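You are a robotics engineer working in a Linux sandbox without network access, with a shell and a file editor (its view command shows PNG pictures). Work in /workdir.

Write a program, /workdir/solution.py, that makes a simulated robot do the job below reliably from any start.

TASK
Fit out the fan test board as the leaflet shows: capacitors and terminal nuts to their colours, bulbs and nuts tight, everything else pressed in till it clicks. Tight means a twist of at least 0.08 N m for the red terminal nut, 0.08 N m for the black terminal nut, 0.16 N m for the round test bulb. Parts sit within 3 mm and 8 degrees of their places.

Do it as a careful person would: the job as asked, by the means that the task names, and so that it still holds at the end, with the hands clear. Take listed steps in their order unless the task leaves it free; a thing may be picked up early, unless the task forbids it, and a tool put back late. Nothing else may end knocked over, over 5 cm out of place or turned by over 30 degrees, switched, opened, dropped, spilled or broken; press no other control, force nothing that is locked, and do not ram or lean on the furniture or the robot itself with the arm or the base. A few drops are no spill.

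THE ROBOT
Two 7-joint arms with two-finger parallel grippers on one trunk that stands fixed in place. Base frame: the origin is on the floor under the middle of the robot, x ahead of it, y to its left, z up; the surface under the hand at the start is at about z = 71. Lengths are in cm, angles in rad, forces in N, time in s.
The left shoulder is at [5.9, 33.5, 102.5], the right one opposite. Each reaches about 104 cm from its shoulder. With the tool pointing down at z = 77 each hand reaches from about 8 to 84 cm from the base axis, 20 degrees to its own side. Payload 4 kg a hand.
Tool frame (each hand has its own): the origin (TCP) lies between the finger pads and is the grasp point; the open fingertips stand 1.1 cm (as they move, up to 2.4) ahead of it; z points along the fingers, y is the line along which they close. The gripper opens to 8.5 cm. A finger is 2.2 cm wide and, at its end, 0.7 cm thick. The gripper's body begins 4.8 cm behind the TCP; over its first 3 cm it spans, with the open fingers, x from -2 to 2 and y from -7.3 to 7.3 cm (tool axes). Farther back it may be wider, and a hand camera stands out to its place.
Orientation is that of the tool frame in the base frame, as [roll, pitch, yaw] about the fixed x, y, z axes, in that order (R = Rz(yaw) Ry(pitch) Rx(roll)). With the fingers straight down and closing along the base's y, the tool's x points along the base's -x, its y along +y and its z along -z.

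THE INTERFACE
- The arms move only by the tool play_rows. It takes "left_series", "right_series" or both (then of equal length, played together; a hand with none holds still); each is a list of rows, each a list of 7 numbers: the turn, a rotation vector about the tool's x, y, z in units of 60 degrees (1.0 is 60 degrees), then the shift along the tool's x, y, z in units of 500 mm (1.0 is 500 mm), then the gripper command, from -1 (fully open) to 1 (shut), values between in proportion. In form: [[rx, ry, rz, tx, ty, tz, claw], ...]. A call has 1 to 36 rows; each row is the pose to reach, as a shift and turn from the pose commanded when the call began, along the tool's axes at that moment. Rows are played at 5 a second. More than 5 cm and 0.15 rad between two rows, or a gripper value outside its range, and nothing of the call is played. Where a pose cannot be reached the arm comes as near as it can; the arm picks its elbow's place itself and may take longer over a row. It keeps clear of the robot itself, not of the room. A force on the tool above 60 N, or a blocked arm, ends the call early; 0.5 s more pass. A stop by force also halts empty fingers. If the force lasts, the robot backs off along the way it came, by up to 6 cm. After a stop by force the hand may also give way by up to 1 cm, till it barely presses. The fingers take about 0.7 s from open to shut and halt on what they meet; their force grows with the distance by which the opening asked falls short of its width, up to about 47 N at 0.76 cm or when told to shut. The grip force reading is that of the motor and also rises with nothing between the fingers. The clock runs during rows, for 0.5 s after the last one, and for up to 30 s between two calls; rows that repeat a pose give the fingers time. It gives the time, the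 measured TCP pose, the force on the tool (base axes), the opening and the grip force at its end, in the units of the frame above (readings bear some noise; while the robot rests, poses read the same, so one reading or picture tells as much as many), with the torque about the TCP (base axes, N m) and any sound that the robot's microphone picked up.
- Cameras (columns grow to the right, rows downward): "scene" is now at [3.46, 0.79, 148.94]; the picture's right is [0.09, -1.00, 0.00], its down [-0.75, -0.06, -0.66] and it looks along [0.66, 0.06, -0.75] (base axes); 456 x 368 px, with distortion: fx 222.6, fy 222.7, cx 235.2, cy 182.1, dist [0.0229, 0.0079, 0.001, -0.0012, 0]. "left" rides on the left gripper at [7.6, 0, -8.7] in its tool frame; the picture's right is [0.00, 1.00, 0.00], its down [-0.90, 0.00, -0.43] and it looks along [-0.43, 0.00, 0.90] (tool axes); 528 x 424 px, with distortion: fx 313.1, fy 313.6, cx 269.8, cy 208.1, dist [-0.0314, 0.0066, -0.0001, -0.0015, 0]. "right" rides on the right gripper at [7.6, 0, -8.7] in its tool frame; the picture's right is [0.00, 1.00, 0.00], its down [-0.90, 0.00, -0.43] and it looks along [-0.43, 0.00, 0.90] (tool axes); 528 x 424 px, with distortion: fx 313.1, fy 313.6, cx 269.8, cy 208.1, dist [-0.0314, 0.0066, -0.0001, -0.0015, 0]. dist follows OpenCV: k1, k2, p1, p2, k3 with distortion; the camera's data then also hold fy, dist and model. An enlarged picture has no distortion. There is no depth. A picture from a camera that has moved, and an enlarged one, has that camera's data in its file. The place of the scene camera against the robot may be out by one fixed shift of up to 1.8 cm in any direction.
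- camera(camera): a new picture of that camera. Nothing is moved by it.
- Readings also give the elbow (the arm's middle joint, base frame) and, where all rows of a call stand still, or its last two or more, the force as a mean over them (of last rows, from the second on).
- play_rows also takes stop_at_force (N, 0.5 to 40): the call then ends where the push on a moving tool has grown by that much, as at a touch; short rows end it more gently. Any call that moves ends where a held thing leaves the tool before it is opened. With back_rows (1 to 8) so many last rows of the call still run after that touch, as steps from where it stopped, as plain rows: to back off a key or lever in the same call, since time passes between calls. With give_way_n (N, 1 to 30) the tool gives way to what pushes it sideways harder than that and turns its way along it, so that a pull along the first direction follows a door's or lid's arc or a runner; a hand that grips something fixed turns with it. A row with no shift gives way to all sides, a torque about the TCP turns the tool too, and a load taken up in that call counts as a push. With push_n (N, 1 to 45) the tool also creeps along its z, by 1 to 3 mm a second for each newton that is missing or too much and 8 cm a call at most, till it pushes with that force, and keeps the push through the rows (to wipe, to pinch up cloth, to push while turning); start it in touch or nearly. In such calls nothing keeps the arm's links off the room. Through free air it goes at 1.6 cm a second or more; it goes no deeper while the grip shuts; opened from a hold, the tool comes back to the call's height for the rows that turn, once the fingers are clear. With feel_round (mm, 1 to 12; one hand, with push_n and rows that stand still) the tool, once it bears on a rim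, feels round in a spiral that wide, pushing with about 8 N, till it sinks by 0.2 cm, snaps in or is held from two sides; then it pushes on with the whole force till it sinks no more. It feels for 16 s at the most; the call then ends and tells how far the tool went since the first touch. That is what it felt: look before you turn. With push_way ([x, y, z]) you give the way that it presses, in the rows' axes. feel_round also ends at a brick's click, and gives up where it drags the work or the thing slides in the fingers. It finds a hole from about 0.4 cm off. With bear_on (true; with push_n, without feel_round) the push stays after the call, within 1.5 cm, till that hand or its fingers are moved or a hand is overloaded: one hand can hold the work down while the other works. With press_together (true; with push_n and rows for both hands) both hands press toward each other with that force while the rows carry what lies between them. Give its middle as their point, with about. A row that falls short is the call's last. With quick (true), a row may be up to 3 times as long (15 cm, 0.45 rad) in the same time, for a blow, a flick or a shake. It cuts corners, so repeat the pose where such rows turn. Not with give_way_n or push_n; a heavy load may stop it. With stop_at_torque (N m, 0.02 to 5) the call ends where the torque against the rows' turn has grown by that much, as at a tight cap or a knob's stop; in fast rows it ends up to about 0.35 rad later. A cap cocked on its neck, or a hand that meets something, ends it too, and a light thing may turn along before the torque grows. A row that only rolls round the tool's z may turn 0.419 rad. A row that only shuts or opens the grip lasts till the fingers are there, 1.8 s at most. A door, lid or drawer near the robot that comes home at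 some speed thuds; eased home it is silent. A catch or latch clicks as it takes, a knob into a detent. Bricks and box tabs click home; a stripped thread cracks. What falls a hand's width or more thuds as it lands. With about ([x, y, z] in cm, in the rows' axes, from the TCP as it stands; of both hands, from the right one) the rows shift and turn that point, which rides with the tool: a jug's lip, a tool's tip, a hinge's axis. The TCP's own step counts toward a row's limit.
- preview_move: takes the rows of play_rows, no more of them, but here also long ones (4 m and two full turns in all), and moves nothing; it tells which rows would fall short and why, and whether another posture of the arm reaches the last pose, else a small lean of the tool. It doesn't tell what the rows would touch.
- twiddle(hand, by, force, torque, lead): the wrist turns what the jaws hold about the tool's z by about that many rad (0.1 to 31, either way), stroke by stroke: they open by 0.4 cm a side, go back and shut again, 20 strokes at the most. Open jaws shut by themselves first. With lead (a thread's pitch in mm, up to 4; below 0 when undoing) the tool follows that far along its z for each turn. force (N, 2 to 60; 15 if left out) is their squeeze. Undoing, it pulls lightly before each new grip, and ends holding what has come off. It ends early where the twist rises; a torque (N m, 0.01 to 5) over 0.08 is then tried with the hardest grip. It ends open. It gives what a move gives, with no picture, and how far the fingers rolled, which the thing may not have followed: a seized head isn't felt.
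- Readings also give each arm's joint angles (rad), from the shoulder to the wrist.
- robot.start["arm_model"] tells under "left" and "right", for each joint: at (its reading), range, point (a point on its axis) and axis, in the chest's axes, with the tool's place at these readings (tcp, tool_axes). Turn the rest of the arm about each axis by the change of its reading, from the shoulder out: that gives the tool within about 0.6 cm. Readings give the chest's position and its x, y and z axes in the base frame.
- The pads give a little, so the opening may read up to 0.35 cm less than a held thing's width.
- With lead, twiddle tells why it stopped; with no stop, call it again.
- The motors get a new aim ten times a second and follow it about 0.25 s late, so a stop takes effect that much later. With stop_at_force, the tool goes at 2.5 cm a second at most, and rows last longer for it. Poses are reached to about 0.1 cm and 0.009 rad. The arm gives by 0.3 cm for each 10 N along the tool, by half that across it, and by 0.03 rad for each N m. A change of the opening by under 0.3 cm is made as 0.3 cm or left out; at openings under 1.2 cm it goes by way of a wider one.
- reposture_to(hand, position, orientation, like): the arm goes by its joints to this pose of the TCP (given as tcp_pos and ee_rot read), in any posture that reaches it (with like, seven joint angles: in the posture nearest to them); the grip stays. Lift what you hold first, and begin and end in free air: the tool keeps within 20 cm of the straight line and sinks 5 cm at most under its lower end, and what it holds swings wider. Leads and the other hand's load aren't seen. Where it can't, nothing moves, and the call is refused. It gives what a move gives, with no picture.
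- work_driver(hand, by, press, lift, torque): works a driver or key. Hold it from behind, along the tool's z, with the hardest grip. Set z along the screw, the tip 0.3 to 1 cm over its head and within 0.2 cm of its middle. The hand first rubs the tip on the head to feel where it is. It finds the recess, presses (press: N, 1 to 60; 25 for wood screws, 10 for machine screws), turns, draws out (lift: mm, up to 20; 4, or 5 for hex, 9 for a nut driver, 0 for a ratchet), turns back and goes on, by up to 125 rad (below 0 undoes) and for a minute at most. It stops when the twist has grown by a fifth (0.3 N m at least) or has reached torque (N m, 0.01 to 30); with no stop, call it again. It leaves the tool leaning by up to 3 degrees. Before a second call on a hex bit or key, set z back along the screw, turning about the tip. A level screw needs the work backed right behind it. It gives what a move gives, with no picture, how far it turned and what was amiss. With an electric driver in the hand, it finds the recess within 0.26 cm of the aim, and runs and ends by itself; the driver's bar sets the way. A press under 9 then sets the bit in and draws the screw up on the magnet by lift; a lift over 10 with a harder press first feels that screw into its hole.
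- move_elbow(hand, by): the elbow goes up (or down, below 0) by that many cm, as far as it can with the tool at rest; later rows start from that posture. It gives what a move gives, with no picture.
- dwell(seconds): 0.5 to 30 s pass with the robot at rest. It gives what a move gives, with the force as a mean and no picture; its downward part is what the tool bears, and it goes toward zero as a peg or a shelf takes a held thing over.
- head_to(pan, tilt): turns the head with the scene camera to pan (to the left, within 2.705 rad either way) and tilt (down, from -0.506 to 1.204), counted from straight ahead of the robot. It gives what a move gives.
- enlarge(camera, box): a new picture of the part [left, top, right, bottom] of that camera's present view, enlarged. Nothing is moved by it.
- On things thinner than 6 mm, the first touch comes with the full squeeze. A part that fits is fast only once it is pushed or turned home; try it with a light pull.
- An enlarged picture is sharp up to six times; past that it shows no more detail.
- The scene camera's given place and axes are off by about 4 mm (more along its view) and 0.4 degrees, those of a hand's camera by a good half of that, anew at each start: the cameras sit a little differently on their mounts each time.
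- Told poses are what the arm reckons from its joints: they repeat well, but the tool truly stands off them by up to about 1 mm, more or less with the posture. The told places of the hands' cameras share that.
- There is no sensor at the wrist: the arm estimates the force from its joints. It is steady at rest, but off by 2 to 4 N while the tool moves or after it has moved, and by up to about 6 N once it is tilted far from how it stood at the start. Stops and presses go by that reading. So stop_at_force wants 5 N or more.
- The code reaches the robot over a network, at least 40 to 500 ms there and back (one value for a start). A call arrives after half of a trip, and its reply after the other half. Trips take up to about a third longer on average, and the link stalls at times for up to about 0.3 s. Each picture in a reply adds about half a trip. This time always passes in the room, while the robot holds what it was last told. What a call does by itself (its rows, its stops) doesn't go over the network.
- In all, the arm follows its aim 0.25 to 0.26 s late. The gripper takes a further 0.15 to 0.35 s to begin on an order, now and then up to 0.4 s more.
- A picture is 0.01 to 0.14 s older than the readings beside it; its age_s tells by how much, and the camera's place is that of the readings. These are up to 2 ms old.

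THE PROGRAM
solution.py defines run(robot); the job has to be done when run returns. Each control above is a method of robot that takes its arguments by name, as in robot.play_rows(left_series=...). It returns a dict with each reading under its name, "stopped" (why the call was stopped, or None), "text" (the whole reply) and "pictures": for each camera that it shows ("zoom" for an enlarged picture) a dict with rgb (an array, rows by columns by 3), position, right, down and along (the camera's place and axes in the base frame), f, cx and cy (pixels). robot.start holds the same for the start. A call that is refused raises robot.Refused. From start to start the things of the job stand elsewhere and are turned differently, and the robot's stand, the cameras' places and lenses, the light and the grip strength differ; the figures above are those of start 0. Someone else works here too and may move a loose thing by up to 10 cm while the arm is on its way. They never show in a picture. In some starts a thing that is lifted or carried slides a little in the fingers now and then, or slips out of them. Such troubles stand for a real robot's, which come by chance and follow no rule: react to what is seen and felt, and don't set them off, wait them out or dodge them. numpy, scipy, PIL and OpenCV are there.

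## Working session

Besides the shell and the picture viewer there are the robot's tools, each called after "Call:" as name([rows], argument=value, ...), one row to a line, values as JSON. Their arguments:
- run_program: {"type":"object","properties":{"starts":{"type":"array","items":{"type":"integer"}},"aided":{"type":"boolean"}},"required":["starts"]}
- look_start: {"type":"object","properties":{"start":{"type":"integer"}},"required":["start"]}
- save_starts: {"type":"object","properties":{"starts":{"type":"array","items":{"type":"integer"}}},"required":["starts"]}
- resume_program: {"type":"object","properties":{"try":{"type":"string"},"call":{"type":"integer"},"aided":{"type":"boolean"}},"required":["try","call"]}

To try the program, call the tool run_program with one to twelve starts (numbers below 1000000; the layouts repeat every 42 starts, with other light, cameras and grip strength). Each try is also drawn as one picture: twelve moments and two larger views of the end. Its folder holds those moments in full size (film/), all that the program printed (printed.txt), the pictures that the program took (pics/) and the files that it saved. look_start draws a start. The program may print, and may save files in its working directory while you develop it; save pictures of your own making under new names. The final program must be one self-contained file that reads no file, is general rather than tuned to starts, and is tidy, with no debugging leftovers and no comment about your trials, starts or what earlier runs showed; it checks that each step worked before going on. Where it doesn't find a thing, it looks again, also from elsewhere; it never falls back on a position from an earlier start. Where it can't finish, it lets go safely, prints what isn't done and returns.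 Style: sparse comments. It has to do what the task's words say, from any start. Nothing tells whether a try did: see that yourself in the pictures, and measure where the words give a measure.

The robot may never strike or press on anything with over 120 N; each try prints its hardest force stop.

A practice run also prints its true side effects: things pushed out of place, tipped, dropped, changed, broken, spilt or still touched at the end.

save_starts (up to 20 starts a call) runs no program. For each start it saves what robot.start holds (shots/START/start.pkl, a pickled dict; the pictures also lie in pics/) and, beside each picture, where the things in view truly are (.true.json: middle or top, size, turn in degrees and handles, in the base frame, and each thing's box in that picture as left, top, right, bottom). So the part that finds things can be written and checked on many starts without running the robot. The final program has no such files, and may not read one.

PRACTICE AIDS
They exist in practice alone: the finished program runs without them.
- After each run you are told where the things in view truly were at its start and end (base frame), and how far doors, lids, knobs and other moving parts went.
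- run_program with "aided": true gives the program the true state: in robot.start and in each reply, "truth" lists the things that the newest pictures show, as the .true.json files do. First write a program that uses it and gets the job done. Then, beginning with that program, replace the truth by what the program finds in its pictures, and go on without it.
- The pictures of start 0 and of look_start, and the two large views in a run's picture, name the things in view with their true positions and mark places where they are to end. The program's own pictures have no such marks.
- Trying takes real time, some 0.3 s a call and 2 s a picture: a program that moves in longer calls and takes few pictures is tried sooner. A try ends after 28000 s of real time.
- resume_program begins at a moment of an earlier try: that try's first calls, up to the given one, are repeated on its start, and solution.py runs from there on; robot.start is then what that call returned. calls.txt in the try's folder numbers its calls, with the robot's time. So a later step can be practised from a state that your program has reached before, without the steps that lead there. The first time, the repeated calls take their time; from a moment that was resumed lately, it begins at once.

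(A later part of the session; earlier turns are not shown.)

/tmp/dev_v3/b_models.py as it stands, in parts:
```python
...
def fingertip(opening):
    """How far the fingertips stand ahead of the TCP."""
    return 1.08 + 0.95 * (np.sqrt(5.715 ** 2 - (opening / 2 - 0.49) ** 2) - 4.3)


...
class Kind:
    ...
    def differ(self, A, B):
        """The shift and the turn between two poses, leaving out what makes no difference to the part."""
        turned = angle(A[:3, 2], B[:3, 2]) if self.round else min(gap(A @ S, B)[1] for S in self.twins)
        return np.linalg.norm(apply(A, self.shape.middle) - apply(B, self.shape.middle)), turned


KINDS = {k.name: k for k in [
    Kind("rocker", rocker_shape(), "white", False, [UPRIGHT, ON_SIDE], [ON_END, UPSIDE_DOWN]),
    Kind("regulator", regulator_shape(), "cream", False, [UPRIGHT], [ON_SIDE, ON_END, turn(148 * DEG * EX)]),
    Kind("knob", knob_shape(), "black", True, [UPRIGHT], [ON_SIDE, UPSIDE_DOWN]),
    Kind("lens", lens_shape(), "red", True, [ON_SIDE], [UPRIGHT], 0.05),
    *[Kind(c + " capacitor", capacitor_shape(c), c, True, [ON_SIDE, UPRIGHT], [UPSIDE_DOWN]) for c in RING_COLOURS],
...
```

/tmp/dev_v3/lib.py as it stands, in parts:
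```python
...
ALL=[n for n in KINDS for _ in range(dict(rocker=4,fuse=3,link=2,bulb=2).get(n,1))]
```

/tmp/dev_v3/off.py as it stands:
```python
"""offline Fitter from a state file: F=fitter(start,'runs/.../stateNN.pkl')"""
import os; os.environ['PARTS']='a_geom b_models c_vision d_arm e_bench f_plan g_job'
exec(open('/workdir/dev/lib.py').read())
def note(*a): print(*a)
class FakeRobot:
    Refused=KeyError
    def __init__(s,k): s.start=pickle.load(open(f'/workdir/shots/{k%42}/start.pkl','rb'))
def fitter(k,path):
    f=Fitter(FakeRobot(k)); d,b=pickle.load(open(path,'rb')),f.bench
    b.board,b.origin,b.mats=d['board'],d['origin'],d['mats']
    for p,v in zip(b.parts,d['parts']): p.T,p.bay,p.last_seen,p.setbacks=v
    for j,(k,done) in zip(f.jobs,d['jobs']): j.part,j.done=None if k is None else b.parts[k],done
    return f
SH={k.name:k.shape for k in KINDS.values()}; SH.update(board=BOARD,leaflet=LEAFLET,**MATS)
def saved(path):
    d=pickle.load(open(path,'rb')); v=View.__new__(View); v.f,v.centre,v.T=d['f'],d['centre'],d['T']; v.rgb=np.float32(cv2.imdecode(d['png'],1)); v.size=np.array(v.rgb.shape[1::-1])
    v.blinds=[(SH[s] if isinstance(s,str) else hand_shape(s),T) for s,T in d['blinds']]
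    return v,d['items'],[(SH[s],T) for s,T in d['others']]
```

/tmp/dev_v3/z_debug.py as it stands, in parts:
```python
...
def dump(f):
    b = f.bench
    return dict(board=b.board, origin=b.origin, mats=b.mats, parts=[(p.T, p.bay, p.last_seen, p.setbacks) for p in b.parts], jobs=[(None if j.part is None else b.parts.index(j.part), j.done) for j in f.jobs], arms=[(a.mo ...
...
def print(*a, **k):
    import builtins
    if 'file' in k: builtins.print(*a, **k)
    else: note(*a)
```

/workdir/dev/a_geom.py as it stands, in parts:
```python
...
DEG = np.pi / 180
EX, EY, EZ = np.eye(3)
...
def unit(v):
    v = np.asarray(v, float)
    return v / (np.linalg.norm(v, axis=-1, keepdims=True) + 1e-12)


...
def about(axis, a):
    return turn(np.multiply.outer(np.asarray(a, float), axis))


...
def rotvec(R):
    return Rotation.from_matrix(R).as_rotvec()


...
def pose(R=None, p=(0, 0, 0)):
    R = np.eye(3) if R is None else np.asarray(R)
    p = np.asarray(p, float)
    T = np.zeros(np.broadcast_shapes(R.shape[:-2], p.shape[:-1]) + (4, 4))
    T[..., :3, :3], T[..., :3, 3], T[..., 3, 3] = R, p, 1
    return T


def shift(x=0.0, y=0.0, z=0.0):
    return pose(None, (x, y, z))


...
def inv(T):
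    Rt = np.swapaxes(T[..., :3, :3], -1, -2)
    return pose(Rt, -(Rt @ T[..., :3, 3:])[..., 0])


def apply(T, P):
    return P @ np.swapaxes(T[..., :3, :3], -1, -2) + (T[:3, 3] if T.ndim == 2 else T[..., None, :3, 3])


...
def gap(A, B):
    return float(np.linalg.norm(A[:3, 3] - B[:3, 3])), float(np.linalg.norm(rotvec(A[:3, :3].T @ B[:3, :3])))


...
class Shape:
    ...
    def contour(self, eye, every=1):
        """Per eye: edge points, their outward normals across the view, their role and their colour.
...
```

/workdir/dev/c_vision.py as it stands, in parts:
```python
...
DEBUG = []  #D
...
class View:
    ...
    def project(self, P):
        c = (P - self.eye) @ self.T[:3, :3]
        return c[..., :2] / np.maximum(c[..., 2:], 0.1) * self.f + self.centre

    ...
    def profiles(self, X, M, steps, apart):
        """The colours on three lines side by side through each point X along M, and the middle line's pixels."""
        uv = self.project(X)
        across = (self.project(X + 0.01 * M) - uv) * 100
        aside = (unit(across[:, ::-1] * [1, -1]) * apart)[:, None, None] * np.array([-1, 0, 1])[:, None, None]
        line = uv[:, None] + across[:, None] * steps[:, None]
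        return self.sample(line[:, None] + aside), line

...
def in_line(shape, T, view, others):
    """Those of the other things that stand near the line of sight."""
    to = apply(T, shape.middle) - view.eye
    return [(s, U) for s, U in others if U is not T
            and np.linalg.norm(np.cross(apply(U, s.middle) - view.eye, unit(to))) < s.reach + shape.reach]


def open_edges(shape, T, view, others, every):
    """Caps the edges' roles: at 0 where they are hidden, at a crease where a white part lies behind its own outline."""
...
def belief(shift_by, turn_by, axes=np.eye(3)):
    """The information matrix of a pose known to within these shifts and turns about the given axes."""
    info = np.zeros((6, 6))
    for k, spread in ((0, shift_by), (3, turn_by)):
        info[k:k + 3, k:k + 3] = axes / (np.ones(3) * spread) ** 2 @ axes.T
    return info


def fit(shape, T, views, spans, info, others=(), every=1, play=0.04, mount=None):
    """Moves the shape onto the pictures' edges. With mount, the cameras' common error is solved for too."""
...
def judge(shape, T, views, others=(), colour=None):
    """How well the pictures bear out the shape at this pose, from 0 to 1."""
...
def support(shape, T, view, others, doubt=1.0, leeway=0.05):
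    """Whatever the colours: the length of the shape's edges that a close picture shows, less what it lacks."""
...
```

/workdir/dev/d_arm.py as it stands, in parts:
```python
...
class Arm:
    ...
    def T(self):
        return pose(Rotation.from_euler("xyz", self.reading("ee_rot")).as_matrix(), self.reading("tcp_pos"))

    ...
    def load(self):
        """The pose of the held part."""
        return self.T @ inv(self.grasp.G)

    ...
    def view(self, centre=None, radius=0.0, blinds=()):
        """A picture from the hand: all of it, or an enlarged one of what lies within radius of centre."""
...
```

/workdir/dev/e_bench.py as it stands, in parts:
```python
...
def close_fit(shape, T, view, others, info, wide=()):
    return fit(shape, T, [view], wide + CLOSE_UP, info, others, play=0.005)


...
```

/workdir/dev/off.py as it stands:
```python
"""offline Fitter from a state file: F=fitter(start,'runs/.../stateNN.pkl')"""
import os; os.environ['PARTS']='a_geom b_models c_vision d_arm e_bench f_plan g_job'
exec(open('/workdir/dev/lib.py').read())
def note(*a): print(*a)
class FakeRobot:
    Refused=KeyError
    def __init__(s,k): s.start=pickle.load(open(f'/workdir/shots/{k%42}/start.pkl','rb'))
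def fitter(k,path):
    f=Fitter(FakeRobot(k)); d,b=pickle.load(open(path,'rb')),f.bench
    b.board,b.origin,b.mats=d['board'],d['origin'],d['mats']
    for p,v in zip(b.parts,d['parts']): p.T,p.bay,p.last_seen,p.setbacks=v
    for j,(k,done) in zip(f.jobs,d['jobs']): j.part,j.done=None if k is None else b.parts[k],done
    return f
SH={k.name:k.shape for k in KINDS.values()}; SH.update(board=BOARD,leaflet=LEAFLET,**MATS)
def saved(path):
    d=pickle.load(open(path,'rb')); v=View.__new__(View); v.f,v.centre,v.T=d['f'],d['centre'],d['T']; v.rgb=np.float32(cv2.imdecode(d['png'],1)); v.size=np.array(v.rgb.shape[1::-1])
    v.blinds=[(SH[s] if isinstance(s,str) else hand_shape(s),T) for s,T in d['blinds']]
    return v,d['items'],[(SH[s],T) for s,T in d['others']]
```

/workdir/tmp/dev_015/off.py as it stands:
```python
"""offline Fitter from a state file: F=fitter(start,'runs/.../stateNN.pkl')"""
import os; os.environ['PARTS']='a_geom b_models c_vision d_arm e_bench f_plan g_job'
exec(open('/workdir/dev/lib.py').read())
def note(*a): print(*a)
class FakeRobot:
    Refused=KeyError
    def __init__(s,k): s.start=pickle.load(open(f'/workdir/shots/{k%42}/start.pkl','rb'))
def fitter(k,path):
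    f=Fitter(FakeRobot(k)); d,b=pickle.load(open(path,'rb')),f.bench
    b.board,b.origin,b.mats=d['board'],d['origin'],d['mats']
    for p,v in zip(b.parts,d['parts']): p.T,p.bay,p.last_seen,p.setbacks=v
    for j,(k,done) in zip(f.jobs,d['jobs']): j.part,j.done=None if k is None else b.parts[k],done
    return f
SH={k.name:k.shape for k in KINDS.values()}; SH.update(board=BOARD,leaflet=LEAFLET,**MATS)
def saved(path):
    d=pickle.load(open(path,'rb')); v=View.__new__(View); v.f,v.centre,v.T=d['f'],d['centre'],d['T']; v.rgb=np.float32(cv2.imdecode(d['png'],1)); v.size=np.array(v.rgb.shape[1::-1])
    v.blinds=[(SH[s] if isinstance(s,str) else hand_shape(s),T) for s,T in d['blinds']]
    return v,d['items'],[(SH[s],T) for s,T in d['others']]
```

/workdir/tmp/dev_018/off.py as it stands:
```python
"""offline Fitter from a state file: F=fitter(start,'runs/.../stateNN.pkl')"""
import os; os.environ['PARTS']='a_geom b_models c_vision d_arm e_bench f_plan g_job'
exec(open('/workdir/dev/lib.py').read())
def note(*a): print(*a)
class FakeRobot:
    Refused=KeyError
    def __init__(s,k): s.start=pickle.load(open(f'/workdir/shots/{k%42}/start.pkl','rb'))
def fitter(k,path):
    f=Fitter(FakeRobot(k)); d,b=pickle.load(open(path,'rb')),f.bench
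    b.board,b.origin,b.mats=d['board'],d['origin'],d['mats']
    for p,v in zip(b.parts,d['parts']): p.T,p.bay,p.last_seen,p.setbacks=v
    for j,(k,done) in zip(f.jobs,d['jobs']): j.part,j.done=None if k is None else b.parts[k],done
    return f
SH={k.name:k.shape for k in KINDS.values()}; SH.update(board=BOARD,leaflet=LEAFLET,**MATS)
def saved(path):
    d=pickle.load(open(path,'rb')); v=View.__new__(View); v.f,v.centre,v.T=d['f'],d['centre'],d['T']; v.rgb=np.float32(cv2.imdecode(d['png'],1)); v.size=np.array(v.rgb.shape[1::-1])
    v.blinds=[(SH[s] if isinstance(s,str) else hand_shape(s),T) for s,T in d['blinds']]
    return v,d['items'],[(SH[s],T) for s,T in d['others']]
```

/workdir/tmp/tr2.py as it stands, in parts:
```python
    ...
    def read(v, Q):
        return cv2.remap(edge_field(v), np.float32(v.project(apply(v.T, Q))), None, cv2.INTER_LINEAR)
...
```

View /workdir/tmp/a.png

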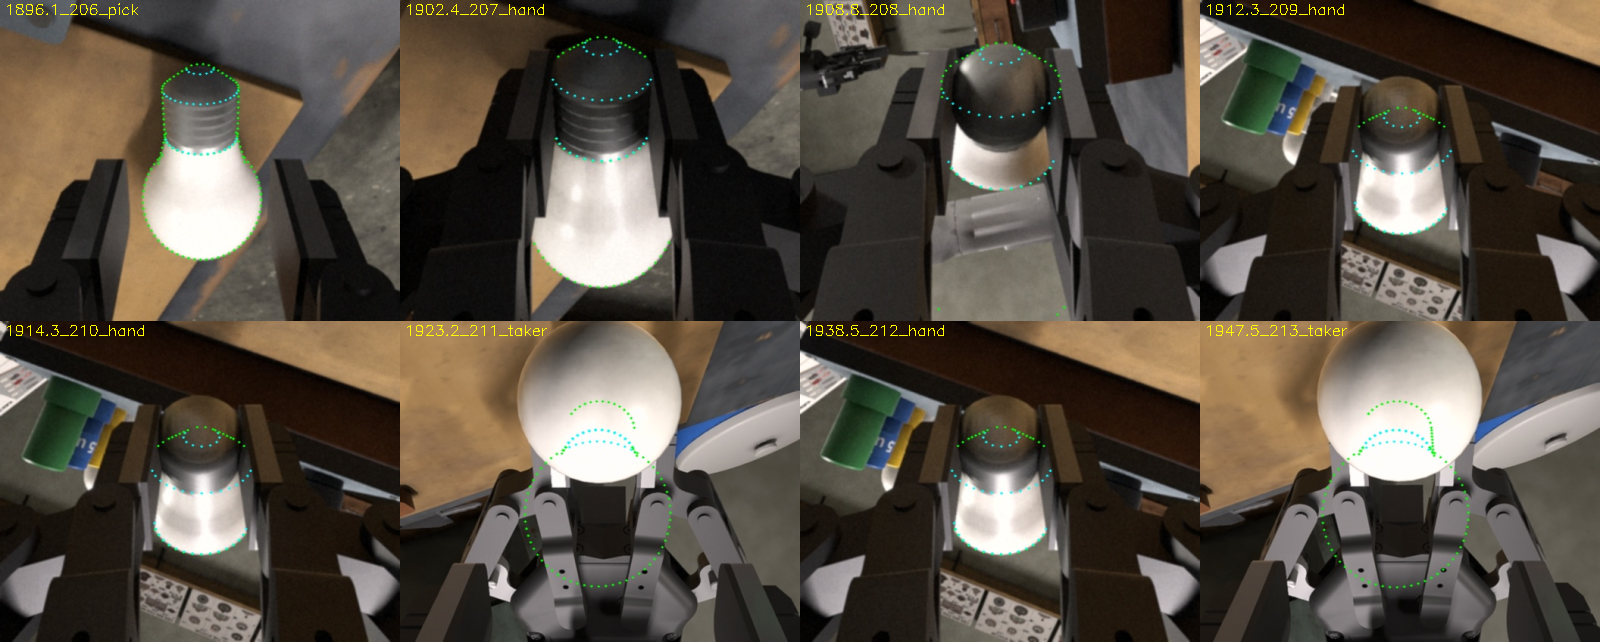

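```bash
cd /workdir && for d in runs/02[12]_start*; do echo "== $d $(grep -c 'None 0.5' $d/log.txt)"; awk '/=====/{j=$3} /None 0.5|left the tool|slipped/{print j, $0} j>=18 && /> (pick|hand over|shift).* w 2.6/{print j,$0}' $d/log.txt | sed 's/  */ /g; s/in hand//; s/play_rows stopped in//; s/; the comm.*//; s/array(//' | grep -v SETBACK | cut -c1-110; done
```

```text
== runs/021_start1 1
18 1685.0  0.34 None 0.5 [0.19 0.21] [-5.2 -3.8] [-0.02 0. 0.03] [-0. -0.1 0. ] SLID
19 1860.2 > pick right 3.5 w 2.6 ([50.1, 17.9, 73.8]), 'tilt', 3) 0.5
== runs/021_start11 2
18 1911.6  0.4 None 0.5 [0.12 0.16] [1. 1.] [-0.01 0.01 0. ] [-0.1 0.1 0. ] SLID
19 2062.2 > pick right 3.0 w 2.6 ([41.7, 25.2, 74.4]), 'tilt', 11) 0.5
19 2138.3  0.33 None 0.5 [0.19 0.2 ] [13.1 13.6] [-0.04 0.03 0.03] [-0. 0.1 0. ] SLID
== runs/021_start15 0
18 2040.8 ! left  row 12 (left hand): the held thing left the tool
19 2278.8 > pick right 5.4 w 2.6 ([59.2, 18.8, 74.8]), 'tilt', 15) 0.5
19 2289.4 > pick right 5.4 w 2.6 ([58.9, 18.6, 74.9]), 'tilt', 16) 0.5
== runs/021_start3 6
2 304.0  0.74 None 0.5 [0.21 0.3 ] [-1.5 12.6] [-0.65 0.02 1.17] [ 0.2 -0. -0.3] SLID
4 489.4  0.69 None 0.5 [0.16 0.37] [ 1.5 17.2] [-0.08 -0.01 0.44] [ 0.8 -0.7 -0.6] SLID
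9 878.5  0.58 None 0.5 [0.45 0.58] [18.9 20.4] [-0.16 -0.01 -0.02] [ 0. 0.5 -0. ] SLID
13 1244.3  0.47 None 0.5 [0.38 0.43] [2.7 7.3] [-0.07 0. 0.39] [0. 3.8 0. ] SLID
14 1333.7  0.53 None 0.5 [0.26 0.55] [-1.5 5.6] [ 0.16 -0. 0.28] [-0. -1. -0.] SLID
18 1920.7 ! left  row 14 (left hand): the held thing left the tool
19 2160.7  0.35 None 0.5 [0.14 0.14] [-1.7 -0.5] [-0.05 -0.01 0.04] [ 0.1 -0.1 -0. ] SLID
== runs/021_start4 1
18 1602.0  0.28 None 0.5 [0.19 0.19] [12.6 12.9] [-0. 0. 0.] [-0.1 -0.3 0. ] SLID
== runs/021_start5 1
18 1834.7  0.46 None 0.5 [0.18 0.18] [1.1 1.5] [-0. -0.01 0. ] [ 0.2 0.1 -0. ] SLID
19 1987.3 > pick right 3.8 w 2.6 ([53. , 27.1, 74.6]), 'tilt', 18) 0.5
== runs/021_start6 4
6 584.4  0.45 None 0.5 [0.3 0.45] [4.2 6.3] [-0.1 0.02 0.35] [-0. -0.3 0. ] SLID
7 628.6 ! right  row 28 (right hand): the held thing left the tool
9 854.9  0.67 None 0.5 [0.51 0.58] [16.1 27.2] [-0.08 0. -0.05] [ 0. -0.3 0. ] SLID
14 1211.1  0.43 None 0.5 [0.07 0.56] [-4.3 11.3] [0.39 0.01 0.58] [-0. 0.1 0.1] SLID
19 1986.5  0.41 None 0.5 [0.19 0.19] [-1.7 -1.4] [ 0. -0. -0.01] [ 0. 0.1 -0. ] SLID
== runs/021_start7 2
18 1679.2  0.45 None 0.5 [0.16 0.16] [-3.4 -2.5] [-0.09 0.01 0.16] [-0.2 -0.1 0. ] SLID
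19 1855.1  0.28 None 0.5 [0.14 0.14] [-4.3 -4.3] [ 0. 0. -0.02] [-0. 0. 0.] SLID
== runs/021_start9 5
3 373.1  0.36 None 0.5 [0.27 0.44] [12.9 14.2] [ 0.05 -0.01 0.17] [ 0. 1.9 -0.1] SLID
3 402.3  0.4 None 0.5 [0.33 0.41] [ 4.5 14.3] [0.07 0. 0.36] [ 0.1 1.6 -0. ] SLID
9 827.3 ! left  row 27 (left hand): the held thing left the tool
13 1088.0  0.39 None 0.5 [0.27 0.34] [-0.9 14.6] [0.15 0.02 0.11] [0. 3.3 0. ] SLID
18 1707.4  0.32 None 0.5 [0.16 0.2 ] [-0.4 -0.5] [-0.51 0.01 0.17] [ 0. -19.4 -0. ] SLID
19 1891.5  0.28 None 0.5 [0.16 0.16] [-1.5 -1.4] [-0.52 0.01 0.24] [ 0. -21. -0.] SLID
== runs/022_start42 3
12 1007.3  0.43 None 0.5 [0.27 0.5 ] [1.4 3.1] [ 0.08 -0.01 0.69] [ 0. -10. -0.1] SLID
14 1180.7 ! left  row 25 (left hand): the held thing left the tool
18 1788.7  0.43 None 0.5 [0.19 0.19] [9.6 9.9] [-0.08 0. 0.02] [-0. -2.2 0. ] SLID
19 1982.5  0.57 None 0.5 [0.15 0.15] [10.9 13.2] [-0.05 0.01 0.1 ] [ 0.6 0.3 -0.2] SLID
== runs/022_start44 1
19 1676.7  0.52 None 0.5 [0.19 0.19] [16.1 15.2] [-0.03 0. 0.01] [ 0.1 -0.9 -0. ] SLID
== runs/022_start45 0
== runs/022_start50 1
18 1933.3  0.38 None 0.5 [0.2 0.2] [3.1 3.6] [-0.1 0. 0.01] [ 0.2 -4.6 -0. ] SLID
== runs/022_start52 0
== runs/022_start54 2
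1 295.5 ! right  row 4 (right hand): the held thing left the tool
2 445.6  0.4 None 0.5 [-0.06 0.2 ] [-15.5 11. ] [0.23 0. 0.46] [ 0.1 3.7 -0.1] SLID
10 1111.2 ! right  row 20 (right hand): the held thing left the tool
19 2390.0 > pick right 4.1 w 2.6 ([49. , 18. , 73.7]), 'tilt', 3) 0.5
19 2451.8  0.33 None 0.5 [0.08 0.13] [4. 6.] [-0.11 0.15 -0.05] [-3.9 -0. 1.1] SLID
== runs/022_start55 5
1 234.1  0.59 None 0.5 [0.25 0.39] [-1.4 16.8] [ 0.03 -0.01 0.5 ] [0. 1. 0.] SLID
8 749.1 ! left  row 5 (left hand): the held thing left the tool
11 1010.4  0.42 None 0.5 [0.39 0.54] [-0.6 7.4] [0.07 0. 0.4 ] [-0. 3.7 0. ] SLID
19 1885.0 > pick right 4.4 w 2.6 ([54.8, 17.1, 74.6]), 'tilt', 12) 0.5
19 1908.8  0.36 None 0.5 [0.04 0.08] [-6.6 3.2] [ 0.73 -0.01 -1.68] [ 0. -1.8 -0. ] SLID
19 1912.3  0.27 None 0.5 [0.08 0.15] [-8.1 1.9] [-0.71 0.02 -0.24] [-0. -1.3 0.1] SLID
19 1914.3  0.24 None 0.5 [0.58 0.67] [2.4 2.7] [ 0. 0. -0.] [-0. -0. 0.] SLID
== runs/022_start56 0
== runs/022_start57 1
12 985.2  0.5 None 0.5 [0.38 0.46] [16. 17.] [0.11 0.01 0.06] [-0.2 -0.3 0.2] SLID
19 1862.9 > pick right 5.9 w 2.6 ([59.2, 18.8, 74.8]), 'tilt', 15) 0.5
19 1873.3 > pick right 5.9 w 2.6 ([58.9, 18.5, 74.8]), 'tilt', 16) 0.5
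19 1886.1 ! right  row 6 (right hand): the held thing left the tool
19 1919.4 > hand over right 7.6 w 2.6 0.5
== runs/022_start58 1
18 1754.7  0.34 None 0.5 [0.17 0.17] [10.1 10. ] [-0.04 0. 0.01] [ 0.1 -1.1 -0. ] SLID
== runs/022_start59 5
5 507.5  0.29 None 0.5 [0.25 0.59] [ 9.9 15.6] [ 0.08 0. -0.25] [-0. 2.4 -0. ] SLID
10 950.0  0.64 None 0.5 [0.48 0.58] [20.2 21.5] [-0.04 0.01 0.19] [-0.1 -0.1 -0. ] SLID
12 1049.1  0.42 None 0.5 [0.32 0.52] [-1.2 12.9] [0.06 0.01 0.39] [ 0. 2.6 -0. ] SLID
17 1543.0  0.53 None 0.5 [0.04 0.42] [10.6 10.8] [-0.07 0. -0.2 ] [0. 0. 0.] SLID
19 1891.7 > pick right 5.7 w 2.6 ([55.4, 16.4, 74.6]), 'tilt', 10) 0.5
19 1921.8  0.37 None 0.5 [0.16 0.18] [-6.4 4.1] [-0.21 0.01 1.31] [-0. 21.1 -0.1] SLID
== runs/022_start60 0
```

```bash
cd /workdir && grep -h "taker sees" runs/02[12]_start*/log.txt | awk '{print $4}' | sort -n | awk '{a[NR]=$1} END{print NR; for(i=1;i<=14;i++) printf "%s ",a[i]; print a[int(NR/2)]}'; cat dev/lib.py | head -40; cat > tmp/x2.py <<'E'
exec(open('/workdir/dev/off.py').read())
import glob,random
part=int(sys.argv[1])
fs=sorted(glob.glob('/workdir/runs/02[12]_start*/dbg/*_hand.pkl')); random.seed(1); random.shuffle(fs)
def feats(shape,T,view,others,leeway=0.05):
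    P, M, role, _ = shape.contour(apply(inv(T), view.eye))
    role = np.minimum(role, open_edges(shape, T, view, in_line(shape, T, view, others), 1))
    if np.count_nonzero(role) < 3: return None
    X, M, role = apply(T, P[role > 0]), M[role > 0] @ T[:3, :3].T, role[role > 0]
    pixel = np.linalg.norm(X - view.eye, axis=1).mean() / view.f
    s = np.arange(-6, 7) * max(pixel, 0.02)
    lines = view.profiles(X, M, s, 2.5 * s[7] / pixel)[0]
    profile = lines.mean(1)
    rise = np.linalg.norm(profile[:, 2:] - profile[:, :-2], axis=-1)
    peak, astray = rise[:, 1:-1], 1.2 * np.linalg.norm(lines[:, 2, 2:-2] - lines[:, 0, 2:-2], axis=-1)
    found = ((peak >= rise[:, 2:]) & (peak > rise[:, :-2])) * peak ** 2 / (peak ** 2 + astray ** 2 + 1e-9)
    found *= ((peak / (profile[:, 2:-2].mean(-1) + 30) - 0.012) / 0.06).clip(0, 1) * np.exp(-(s[2:-2] / leeway) ** 2)
    uv=view.project(X)*pixel; n=unit(view.project(X+0.01*M)*pixel-uv)
    return dict(uv=np.float32(uv),n=np.float32(n),role=np.int8(role),found=np.float32(found.max(1)),side=np.abs(M @ view.T[:3, 0]) > 0.8,step=shape.step)
out=[]
for f in fs[part:900:2]:
    v,it,others=saved(f); name,T=it[0]; kind=KINDS[name]; shape=kind.shape
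    tool=v.blinds[0][1]; width=pickle.load(open(f,'rb'))['blinds'][0][0]; axes=tool[:3,:3]
    if name=='bulb' and width>3.6: continue
    loose = belief((0.4, 0.06, 0.4), (0.015, 0.25, 0.015), axes); pivot = tool @ shift(z=fingertip(width) - 0.6)
    shifts = [(0, 0, 0), *(0.6 * about(EY, np.arange(0, 360, 90) * DEG)[:, 0])]
    tries = [pivot @ pose(about(EY, a * DEG), d) @ inv(pivot) @ T for a in (0, -16, 16, -35, 35) for d in shifts]
    tries = sorted((fit(shape, U, [v], (0.45, 0.3, 0.2), loose, others, 2, 0.005) for U in tries), key=lambda U:support(shape,U,v,others))
    c=[T,close_fit(shape,T,v,others,loose)]+[close_fit(shape, U, v, others, loose) for U in tries[-12:]]
    out.append((f,name,width,[(kind.differ(T,U),feats(shape,U,v,others),judge(shape,U,[v],others,kind.colour),list(DEBUG),U) for U in c]))
pickle.dump(out,open(f'/workdir/tmp/dd{part}.pkl','wb'))
E
export OMP_NUM_THREADS=1 OPENBLAS_NUM_THREADS=1; (timeout 560 python3 tmp/x2.py 0 & timeout 560 python3 tmp/x2.py 1; wait); ls -la tmp/dd*
```

```text
259
0.0 0.0 0.0 0.0 0.01 0.03 0.03 0.03 0.05 0.08 0.08 0.1 0.1 0.12 0.54
import sys; sys.path.insert(0,'/workdir/dev')
import os
for _f in os.environ.get('PARTS','a_geom b_models c_vision d_arm e_bench f_plan').split():
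    exec(compile(open(f'/workdir/dev/{_f}.py').read(),_f,'exec'))
from mont import mont
from ds import load
import time,pickle
def draw(v,items,sc=1,crop=None,others=(),cols=None):
    im=np.clip(v.rgb[...,::-1],0,255).astype('u1'); o=np.zeros(2)
    if crop is not None:
        c,r=crop; u=v.project(np.array(c)); px=int(r*v.f/np.linalg.norm(c-v.eye)); o=np.round(u-px); im=cv2.warpAffine(im,np.float32([[1,0,-o[0]],[0,1,-o[1]]]),(2*px,2*px)); sc=sc/(2*px)
    im=cv2.resize(im,None,fx=sc,fy=sc,interpolation=cv2.INTER_CUBIC).copy()
    for k,(sh,T) in enumerate(items):
        seen=open_edges(sh,T,v,in_line(sh,T,v,others),1); P,M,role,_=sh.contour(apply(inv(T),v.eye)); role=np.minimum(role,seen); seen=role>0
        for q,r in zip(v.project(apply(T,P[seen]))-o,role[seen]):
            cv2.circle(im,(int((q[0]+.5)*sc*16-8),int((q[1]+.5)*sc*16-8)),14,cols[k] if cols else [0,(255,255,0),(0,255,255),(0,255,0)][r],-1,cv2.LINE_AA,4)
    return im
def eul(T): return Rotation.from_matrix(T[:3,:3]).as_euler('xyz',degrees=True).round(1)
np.set_printoptions(suppress=True,precision=2,linewidth=170)
def calibrated(k,zoom=False):
    D=load(k); B=shift(*D['B'][:2],75.5); BS=board_shape(); out={}
    for side in('right','left'):
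        vs=[View(w['pics'][0]) for w in D['views'] if w['side']==side]; T0=vs[0].T
        T=fit(BS,B,vs,(.5,.4,.3,.2,.15,.1),belief((1,1,.05),(.002,.002,.1)),mount=belief(.2,.004),every=2)
        E=inv(T0)@vs[0].T
        cols=[]
        for v in vs:
            P=apply(T,BS.skin[BS.skin[:,6]==COLOURS.index('plate'),:3]); uv=v.project(P); cols.append(v.sample(uv[v.shows(uv)&(uv[:,1]<250)]) if (v.shows(uv)&(uv[:,1]<250)).any() else np.zeros((0,3)))
        c=np.median(np.log(np.vstack(cols)+1)-np.log(np.vstack(cols)+1).mean(1,keepdims=True),0); bal=np.exp(np.array([-0.045,0,0.043])-c)
        out[side]=[]
        for w in D['views']:
            if w['side']==side:
                for p in (w['pics'][1:] if zoom else w['pics'][:1]):
                    out[side].append(View(p,told_pose(p)@E,bal,[(hand_shape(8.5),w['T'])] if 'hand_shape' in globals() else []))
        out[side+'B']=T
    return D,out
NAMES={'white rocker module':'rocker','cream regulator module':'regulator','black regulator knob':'knob','red neon lens':'lens','porcelain fuse carrier':'fuse','black shorting link':'link','red terminal nut':'red nut','black terminal nut':'black nut','round test bulb':'bulb',**{c+' test capacitor':c+' capacitor' for c in RING_COLOURS}}
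ALL=[n for n in KINDS for _ in range(dict(rocker=4,fuse=3,link=2,bulb=2).get(n,1))]
-rw-r--r-- 1 agent agent 13351665 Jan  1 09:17 tmp/dd0.pkl
-rw-r--r-- 1 agent agent 13758139 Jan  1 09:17 tmp/dd1.pkl
```

```bash
cd /workdir && cat > tmp/x3.py <<'E'
import pickle,numpy as np,collections
D=pickle.load(open('tmp/dd0.pkl','rb'))+pickle.load(open('tmp/dd1.pkl','rb'))
bad=lambda f:('022_start50' in f and 1090<float(f.split('/')[-1][:6])<1112) or ('022_start55' in f and 1905<float(f.split('/')[-1][:6])<1975)
D=[d for d in D if not bad(d[0])]
def crowd(F,w):
    d=F['uv'][:,None]-F['uv']; n=F['n']; t=n[:,::-1]*[1,-1]
    dn=(d*n[:,None]).sum(-1); dt=(d*t[:,None]).sum(-1)
    K=np.exp(-(dn/w)**2)*(1-np.abs(dt)/F['step']).clip(0)*(np.abs(n@n.T)>0.9)
    return K
def sup(F,mode,w=0.08,gain=(0,1,3.8,2.9),loss=(0,.05,1.6,1.4)):
    if F is None: return -99
    g,l=np.array(gain)[F['role']],np.array(loss)[F['role']]; wt=F['step']*np.where(F['side'],.5,1)
    if mode==0: return wt@(g*F['found']-l)
    if ('K',w) not in F: F['K',w]=(crowd(F,w)@g/g).clip(1)
    if mode==1: return (wt/F['K',w])@(g*F['found']-l)
    return wt@(g*F['found']/F['K',w]-l)
def ev(name,fn,stiff=(0,4,20)):
    M=collections.defaultdict(list); R=[]
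    for f,kind,width,c in D:
        s=np.array([fn(x) for x in c]); df=np.array([x[0] for x in c])
        wrong=(df[:,0]>0.3)|(df[:,1]>0.15); right=(df[:,0]<0.15)&(df[:,1]<0.08)
        R.append(s[right].max())
        for k in stiff: M[k].append(s[right].max()-(s-k*df[:,1])[wrong].max(initial=-30))
    print(name,'right med',np.round(np.percentile(R,[5,50]),1),*[f'| st{k}: <0 {(np.array(M[k])<0).sum()} <-2.5 {(np.array(M[k])<-2.5).sum()} p5 {np.percentile(M[k],5):.1f} med {np.median(M[k]):.1f}' for k in stiff])
    return M
print(len(D))
M0=ev('old',lambda x:sup(x[1],0))
for w in (0.06,0.12,0.2):
  for m in (1,2): M=ev(f'dedupe{m} {w}',lambda x:sup(x[1],m,w))
for f,k,m in sorted(zip([d[0] for d in D],[d[1] for d in D],M0[20]),key=lambda r:r[2])[:12]: print(f[14:],k,round(m,1))
E
python3 tmp/x3.py; for d in runs/02[12]_start*; do awk -v d=$d '/=====/{j=$4" "$5} /taker sees/ && $4<0.2{print d,j,$0}' $d/log.txt; done | sed 's/  */ /g'
```

```text
834
old right med [ 4.8 12.5] | st0: <0 78 <-2.5 19 p5 -1.0 med 5.2 | st4: <0 53 <-2.5 15 p5 -0.4 med 6.0 | st20: <0 22 <-2.5 5 p5 0.7 med 8.8
dedupe1 0.06 right med [ 4.  11.1] | st0: <0 74 <-2.5 16 p5 -0.8 med 3.6 | st4: <0 51 <-2.5 10 p5 -0.3 med 4.4 | st20: <0 22 <-2.5 3 p5 0.9 med 7.1
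dedupe2 0.06 right med [2.5 8.5] | st0: <0 124 <-2.5 46 p5 -2.9 med 2.7 | st4: <0 87 <-2.5 41 p5 -2.2 med 3.6 | st20: <0 51 <-2.5 26 p5 -0.9 med 6.2
dedupe1 0.12 right med [ 3.9 10.7] | st0: <0 75 <-2.5 15 p5 -0.7 med 3.5 | st4: <0 49 <-2.5 9 p5 -0.3 med 4.3 | st20: <0 22 <-2.5 4 p5 0.8 med 6.7
dedupe2 0.12 right med [1.5 7.9] | st0: <0 138 <-2.5 50 p5 -2.9 med 2.6 | st4: <0 89 <-2.5 39 p5 -2.1 med 3.6 | st20: <0 52 <-2.5 25 p5 -0.6 med 6.1
dedupe1 0.2 right med [ 3.7 10. ] | st0: <0 78 <-2.5 12 p5 -0.8 med 3.2 | st4: <0 51 <-2.5 9 p5 -0.2 med 4.0 | st20: <0 22 <-2.5 5 p5 0.8 med 6.6
dedupe2 0.2 right med [0.3 6. ] | st0: <0 147 <-2.5 46 p5 -2.8 med 2.4 | st4: <0 91 <-2.5 35 p5 -2.1 med 3.3 | st20: <0 49 <-2.5 24 p5 -0.5 med 5.8
022_start50/dbg/1381.8_181_hand.pkl link -7.2
021_start5/dbg/0889.7_105_hand.pkl blue capacitor -6.9
021_start3/dbg/1166.2_148_hand.pkl fuse -5.3
021_start5/dbg/1282.2_150_hand.pkl fuse -4.9
022_start50/dbg/0461.6_048_hand.pkl rocker -2.6
022_start54/dbg/1332.7_152_hand.pkl fuse -2.2
022_start52/dbg/0402.3_052_hand.pkl rocker -2.0
021_start1/dbg/0869.9_115_hand.pkl green capacitor -1.5
021_start4/dbg/1044.1_138_hand.pkl fuse -1.4
021_start1/dbg/0934.1_121_hand.pkl fuse -1.4
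022_start52/dbg/1090.8_141_hand.pkl fuse -1.3
022_start55/dbg/0307.5_040_hand.pkl rocker -1.3
runs/021_start11 yellow capacitor 834.8 taker sees 0.0 [ 0.07 -0.01 0.03]
runs/021_start11 blue capacitor 955.8 taker sees 0.0 [0.07 0.01 0.03]
runs/021_start11 link at 1413.0 taker sees 0.05 [-0.01 0.01 -0. ]
runs/021_start15 white capacitor 808.9 taker sees 0.01 [0.15 0.05 0.07]
runs/021_start5 blue capacitor 898.7 taker sees 0.15 [0.17 0.08 0.09]
runs/021_start9 yellow capacitor 725.2 taker sees 0.03 [0.05 0.06 0.03]
runs/022_start42 white capacitor 606.2 taker sees 0.0 [0.07 0.07 0.04]
runs/022_start42 green capacitor 901.7 taker sees 0.1 [-0.07 -0.1 -0.03]
runs/022_start44 blue capacitor 692.1 taker sees 0.16 [ 0.01 0.03 -0. ]
runs/022_start55 bulb at 1923.2 taker sees 0.08 [ 0.01 -0.08 0. ]
runs/022_start55 bulb at 1947.5 taker sees 0.08 [ 0.01 -0.13 0.01]
runs/022_start56 fuse at 1136.5 taker sees 0.12 [-0.03 -0. -0.01]
runs/022_start59 white capacitor 647.3 taker sees 0.03 [0.1 0.03 0.05]
runs/022_start59 yellow capacitor 710.2 taker sees 0.03 [0.15 0.06 0.07]
runs/022_start59 bulb at 1933.9 taker sees 0.1 [0.02 0.04 0.01]
runs/022_start60 blue capacitor 786.1 taker sees 0.0 [0.11 0.14 0.06]
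```

```bash
cd /workdir && cat > tmp/x4.py <<'E'
exec(open('/workdir/dev/off.py').read())
import glob,collections,re
rows=collections.defaultdict(list)
for run in sorted(glob.glob('/workdir/runs/02[12]_start*'))[int(sys.argv[1])::2]:
    marks=[(float(l.split()[0]),int(l.split()[2])) for l in open(run+'/log.txt') if '=====' in l]
    pk=sorted(glob.glob(run+'/dbg/0*.pkl')+glob.glob(run+'/dbg/[12]*.pkl'))
    for t,k in marks[:20]:
        after=[p for p in pk if float(p.split('/')[-1][:6])>t][:2]
        if len(after)<2 or 'pick' not in after[0] or 'hand' not in after[1]: continue
        st=pickle.load(open(f'{run}/dbg/state{k:02d}.pkl','rb'))
        v,it,others=saved(after[0]); name,Tp=it[0]; kind=KINDS[name]; shape=kind.shape
        v2,it2,o2=saved(after[1]); Th=it2[0][1]
        pri=[p[0] for p,n in zip(st['parts'],ALL) if n==name and p[0] is not None and p[1] is None]
        if not pri: continue
        P=min(pri,key=lambda T:kind.differ(T,Tp)[0])
        if kind.differ(P,Tp)[1]>1: continue
        P=min((P@S for S in kind.twins),key=lambda U:gap(U,Tp)[1])
        info=belief((0.5, 0.5, 0.07), (0.07, 0.07, 0.3)); stiff=belief((0.5, 0.5, 0.07), (0.03, 0.03, 0.3))
        c=dict(prior=P,wide=close_fit(shape,P,v,others,info,(0.45,0.35,0.3)),narrow=close_fit(shape,P,v,others,info),swide=close_fit(shape,P,v,others,stiff,(0.45,0.35,0.3)),snarrow=close_fit(shape,P,v,others,stiff))
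        s={n:support(shape,T,v,others) for n,T in c.items()}
        c['best']=c[max(('wide','narrow'),key=s.get)]; c['sbest']=c[max(('wide','snarrow'),key=s.get)]
        tool=v2.blinds[0][1]; ax=tool[:3,:3]
        def err(T):
            d=(apply(T,shape.middle)-apply(Th,shape.middle))@ax
            w=np.cross(Th[:3,2],T[:3,2]) if kind.round else rotvec(T[:3,:3]@Th[:3,:3].T)
            return np.hypot(d[0],d[2]),abs(w@ax[:,1])/DEG,abs(d[1])
        rows[kind.family].append((after[0],{n:err(T) for n,T in c.items()}))
pickle.dump(dict(rows),open(f'/workdir/tmp/pk{sys.argv[1]}.pkl','wb'))
E
export OMP_NUM_THREADS=1 OPENBLAS_NUM_THREADS=1; (python3 tmp/x4.py 0 & python3 tmp/x4.py 1; wait); python3 - <<'E'
import pickle,numpy as np
A,B=[pickle.load(open(f'/workdir/tmp/pk{k}.pkl','rb')) for k in (0,1)]
for fam in A:
    R=[r for r in A[fam]+B[fam] if '022_start50/dbg/1082' not in r[0] and r[1]['wide'][1]<60]
    print(fam,len(R))
    for n in R[0][1]:
        E=np.array([r[1][n] for r in R]); print('   %-8s'%n,'xz',np.percentile(E[:,0],[50,90,100]).round(2),'turn',np.percentile(E[:,1],[50,90,100]).round(1),'y',np.percentile(E[:,2],[50,90,100]).round(2))
E
```

```text
rocker 82
   prior    xz [0.11 0.27 0.4 ] turn [0.7 2.  6.6] y [0.05 0.11 0.19]
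   wide     xz [0.06 0.22 0.37] turn [0.2 1.8 6.9] y [0.02 0.08 0.12]
   narrow   xz [0.06 0.23 0.37] turn [0.2 1.8 6.8] y [0.02 0.08 0.12]
   swide    xz [0.06 0.23 0.37] turn [0.3 1.8 6.4] y [0.03 0.08 0.14]
   snarrow  xz [0.06 0.24 0.37] turn [0.3 1.8 6.4] y [0.02 0.08 0.14]
   best     xz [0.06 0.22 0.37] turn [0.2 1.8 6.9] y [0.02 0.08 0.12]
   sbest    xz [0.06 0.23 0.37] turn [0.2 1.8 6.9] y [0.02 0.08 0.12]
regulator 19
   prior    xz [0.08 0.2  0.23] turn [1.  2.8 4.7] y [0.07 0.13 0.16]
   wide     xz [0.04 0.09 0.13] turn [0.2 0.5 1.2] y [0.05 0.08 0.09]
   narrow   xz [0.04 0.09 0.13] turn [0.2 0.5 1. ] y [0.05 0.08 0.09]
   swide    xz [0.05 0.12 0.19] turn [0.5 2.1 4.1] y [0.04 0.08 0.09]
   snarrow  xz [0.04 0.09 0.12] turn [0.4 2.1 4.2] y [0.04 0.08 0.09]
   best     xz [0.04 0.09 0.13] turn [0.2 0.5 1. ] y [0.05 0.08 0.09]
   sbest    xz [0.04 0.09 0.13] turn [0.2 0.6 1.2] y [0.04 0.08 0.09]
knob 20
   prior    xz [0.06 0.17 0.35] turn [0.5 2.3 5.1] y [0.05 0.18 0.24]
   wide     xz [0.04 0.07 0.34] turn [0.2 0.4 2.2] y [0.04 0.09 0.14]
   narrow   xz [0.04 0.07 0.34] turn [0.2 0.9 2.2] y [0.04 0.09 0.13]
   swide    xz [0.04 0.08 0.37] turn [0.3 1.5 5. ] y [0.04 0.09 0.13]
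   snarrow  xz [0.04 0.08 0.37] turn [0.3 1.5 5. ] y [0.04 0.09 0.13]
   best     xz [0.04 0.07 0.34] turn [0.2 0.9 2.2] y [0.04 0.09 0.13]
   sbest    xz [0.04 0.07 0.34] turn [0.2 1.4 2.2] y [0.04 0.09 0.14]
lens 16
   prior    xz [0.09 0.16 0.24] turn [0.2 1.1 4.8] y [0.08 0.23 0.31]
   wide     xz [0.03 0.06 0.25] turn [0.2 0.5 4.2] y [0.03 0.05 0.07]
   narrow   xz [0.03 0.06 0.25] turn [0.1 0.5 4.1] y [0.03 0.05 0.07]
   swide    xz [0.03 0.06 0.25] turn [0.2 0.9 4.8] y [0.03 0.05 0.07]
   snarrow  xz [0.03 0.06 0.25] turn [0.2 0.9 4.8] y [0.03 0.05 0.07]
   best     xz [0.03 0.06 0.25] turn [0.2 0.5 4.1] y [0.03 0.05 0.07]
   sbest    xz [0.03 0.06 0.25] turn [0.2 0.7 4.2] y [0.03 0.05 0.07]
capacitor 71
   prior    xz [0.07 0.14 0.24] turn [0.5 1.9 3.4] y [0.06 0.17 0.37]
   wide     xz [0.03 0.09 0.25] turn [0.2 0.7 4.5] y [0.02 0.07 0.1 ]
   narrow   xz [0.03 0.09 0.26] turn [0.2 0.7 4.6] y [0.02 0.07 0.12]
   swide    xz [0.04 0.08 0.25] turn [0.3 1.5 3.7] y [0.02 0.07 0.1 ]
   snarrow  xz [0.04 0.09 0.25] turn [0.3 1.5 3.7] y [0.02 0.07 0.11]
   best     xz [0.03 0.09 0.25] turn [0.2 0.7 4.5] y [0.02 0.07 0.1 ]
   sbest    xz [0.03 0.09 0.25] turn [0.2 0.8 4.5] y [0.02 0.07 0.1 ]
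fuse 59
   prior    xz [0.06 0.13 0.22] turn [0.8 2.1 3.2] y [0.07 0.15 0.23]
   wide     xz [0.03 0.07 0.19] turn [0.2 0.6 8.2] y [0.04 0.08 0.14]
   narrow   xz [0.03 0.07 0.23] turn [0.1 0.6 2.2] y [0.04 0.08 0.14]
   swide    xz [0.03 0.08 0.37] turn [0.5 1.9 2.5] y [0.04 0.08 0.14]
   snarrow  xz [0.03 0.07 0.23] turn [0.5 1.9 2.5] y [0.04 0.08 0.14]
   best     xz [0.03 0.07 0.23] turn [0.2 0.6 2.2] y [0.04 0.08 0.14]
   sbest    xz [0.03 0.07 0.23] turn [0.2 0.9 2.3] y [0.04 0.08 0.14]
link 41
   prior    xz [0.07 0.11 0.16] turn [0.8 2.  3. ] y [0.07 0.13 0.2 ]
   wide     xz [0.03 0.06 0.07] turn [0.2 0.5 0.8] y [0.03 0.07 0.1 ]
   narrow   xz [0.03 0.06 0.13] turn [0.2 0.8 3.1] y [0.03 0.07 0.1 ]
   swide    xz [0.03 0.06 0.08] turn [0.5 1.7 2.7] y [0.03 0.06 0.1 ]
   snarrow  xz [0.03 0.07 0.13] turn [0.5 1.7 2.7] y [0.03 0.06 0.1 ]
   best     xz [0.03 0.06 0.13] turn [0.2 0.6 3.1] y [0.03 0.07 0.1 ]
   sbest    xz [0.03 0.06 0.13] turn [0.2 0.7 2.7] y [0.03 0.07 0.1 ]
nut 42
   prior    xz [0.04 0.09 0.17] turn [0.9 1.7 2.7] y [0.09 0.14 0.29]
   wide     xz [0.02 0.04 0.07] turn [0.1 0.3 0.4] y [0.04 0.1  0.15]
   narrow   xz [0.02 0.04 0.07] turn [0.1 0.3 0.4] y [0.04 0.1  0.15]
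   swide    xz [0.03 0.04 0.08] turn [0.5 1.2 2.2] y [0.04 0.09 0.14]
   snarrow  xz [0.03 0.04 0.08] turn [0.5 1.2 2.2] y [0.04 0.09 0.15]
   best     xz [0.02 0.04 0.07] turn [0.1 0.3 0.4] y [0.04 0.1  0.15]
   sbest    xz [0.02 0.04 0.07] turn [0.1 0.3 0.3] y [0.04 0.1  0.15]
bulb 41
   prior    xz [0.18 0.38 0.48] turn [ 1.  18.9 20.2] y [0.06 0.12 0.28]
   wide     xz [0.06 0.52 0.58] turn [ 0.3 19.  19.5] y [0.03 0.07 0.1 ]
   narrow   xz [0.08 0.52 0.58] turn [ 0.3 18.9 19.5] y [0.03 0.07 0.1 ]
   swide    xz [0.07 0.52 0.59] turn [ 0.7 19.  20. ] y [0.03 0.07 0.09]
   snarrow  xz [0.07 0.52 0.59] turn [ 0.7 19.  20. ] y [0.03 0.07 0.13]
   best     xz [0.06 0.52 0.58] turn [ 0.3 19.  19.5] y [0.03 0.07 0.1 ]
   sbest    xz [0.06 0.52 0.58] turn [ 0.4 19.  19.5] y [0.03 0.07 0.1 ]
```

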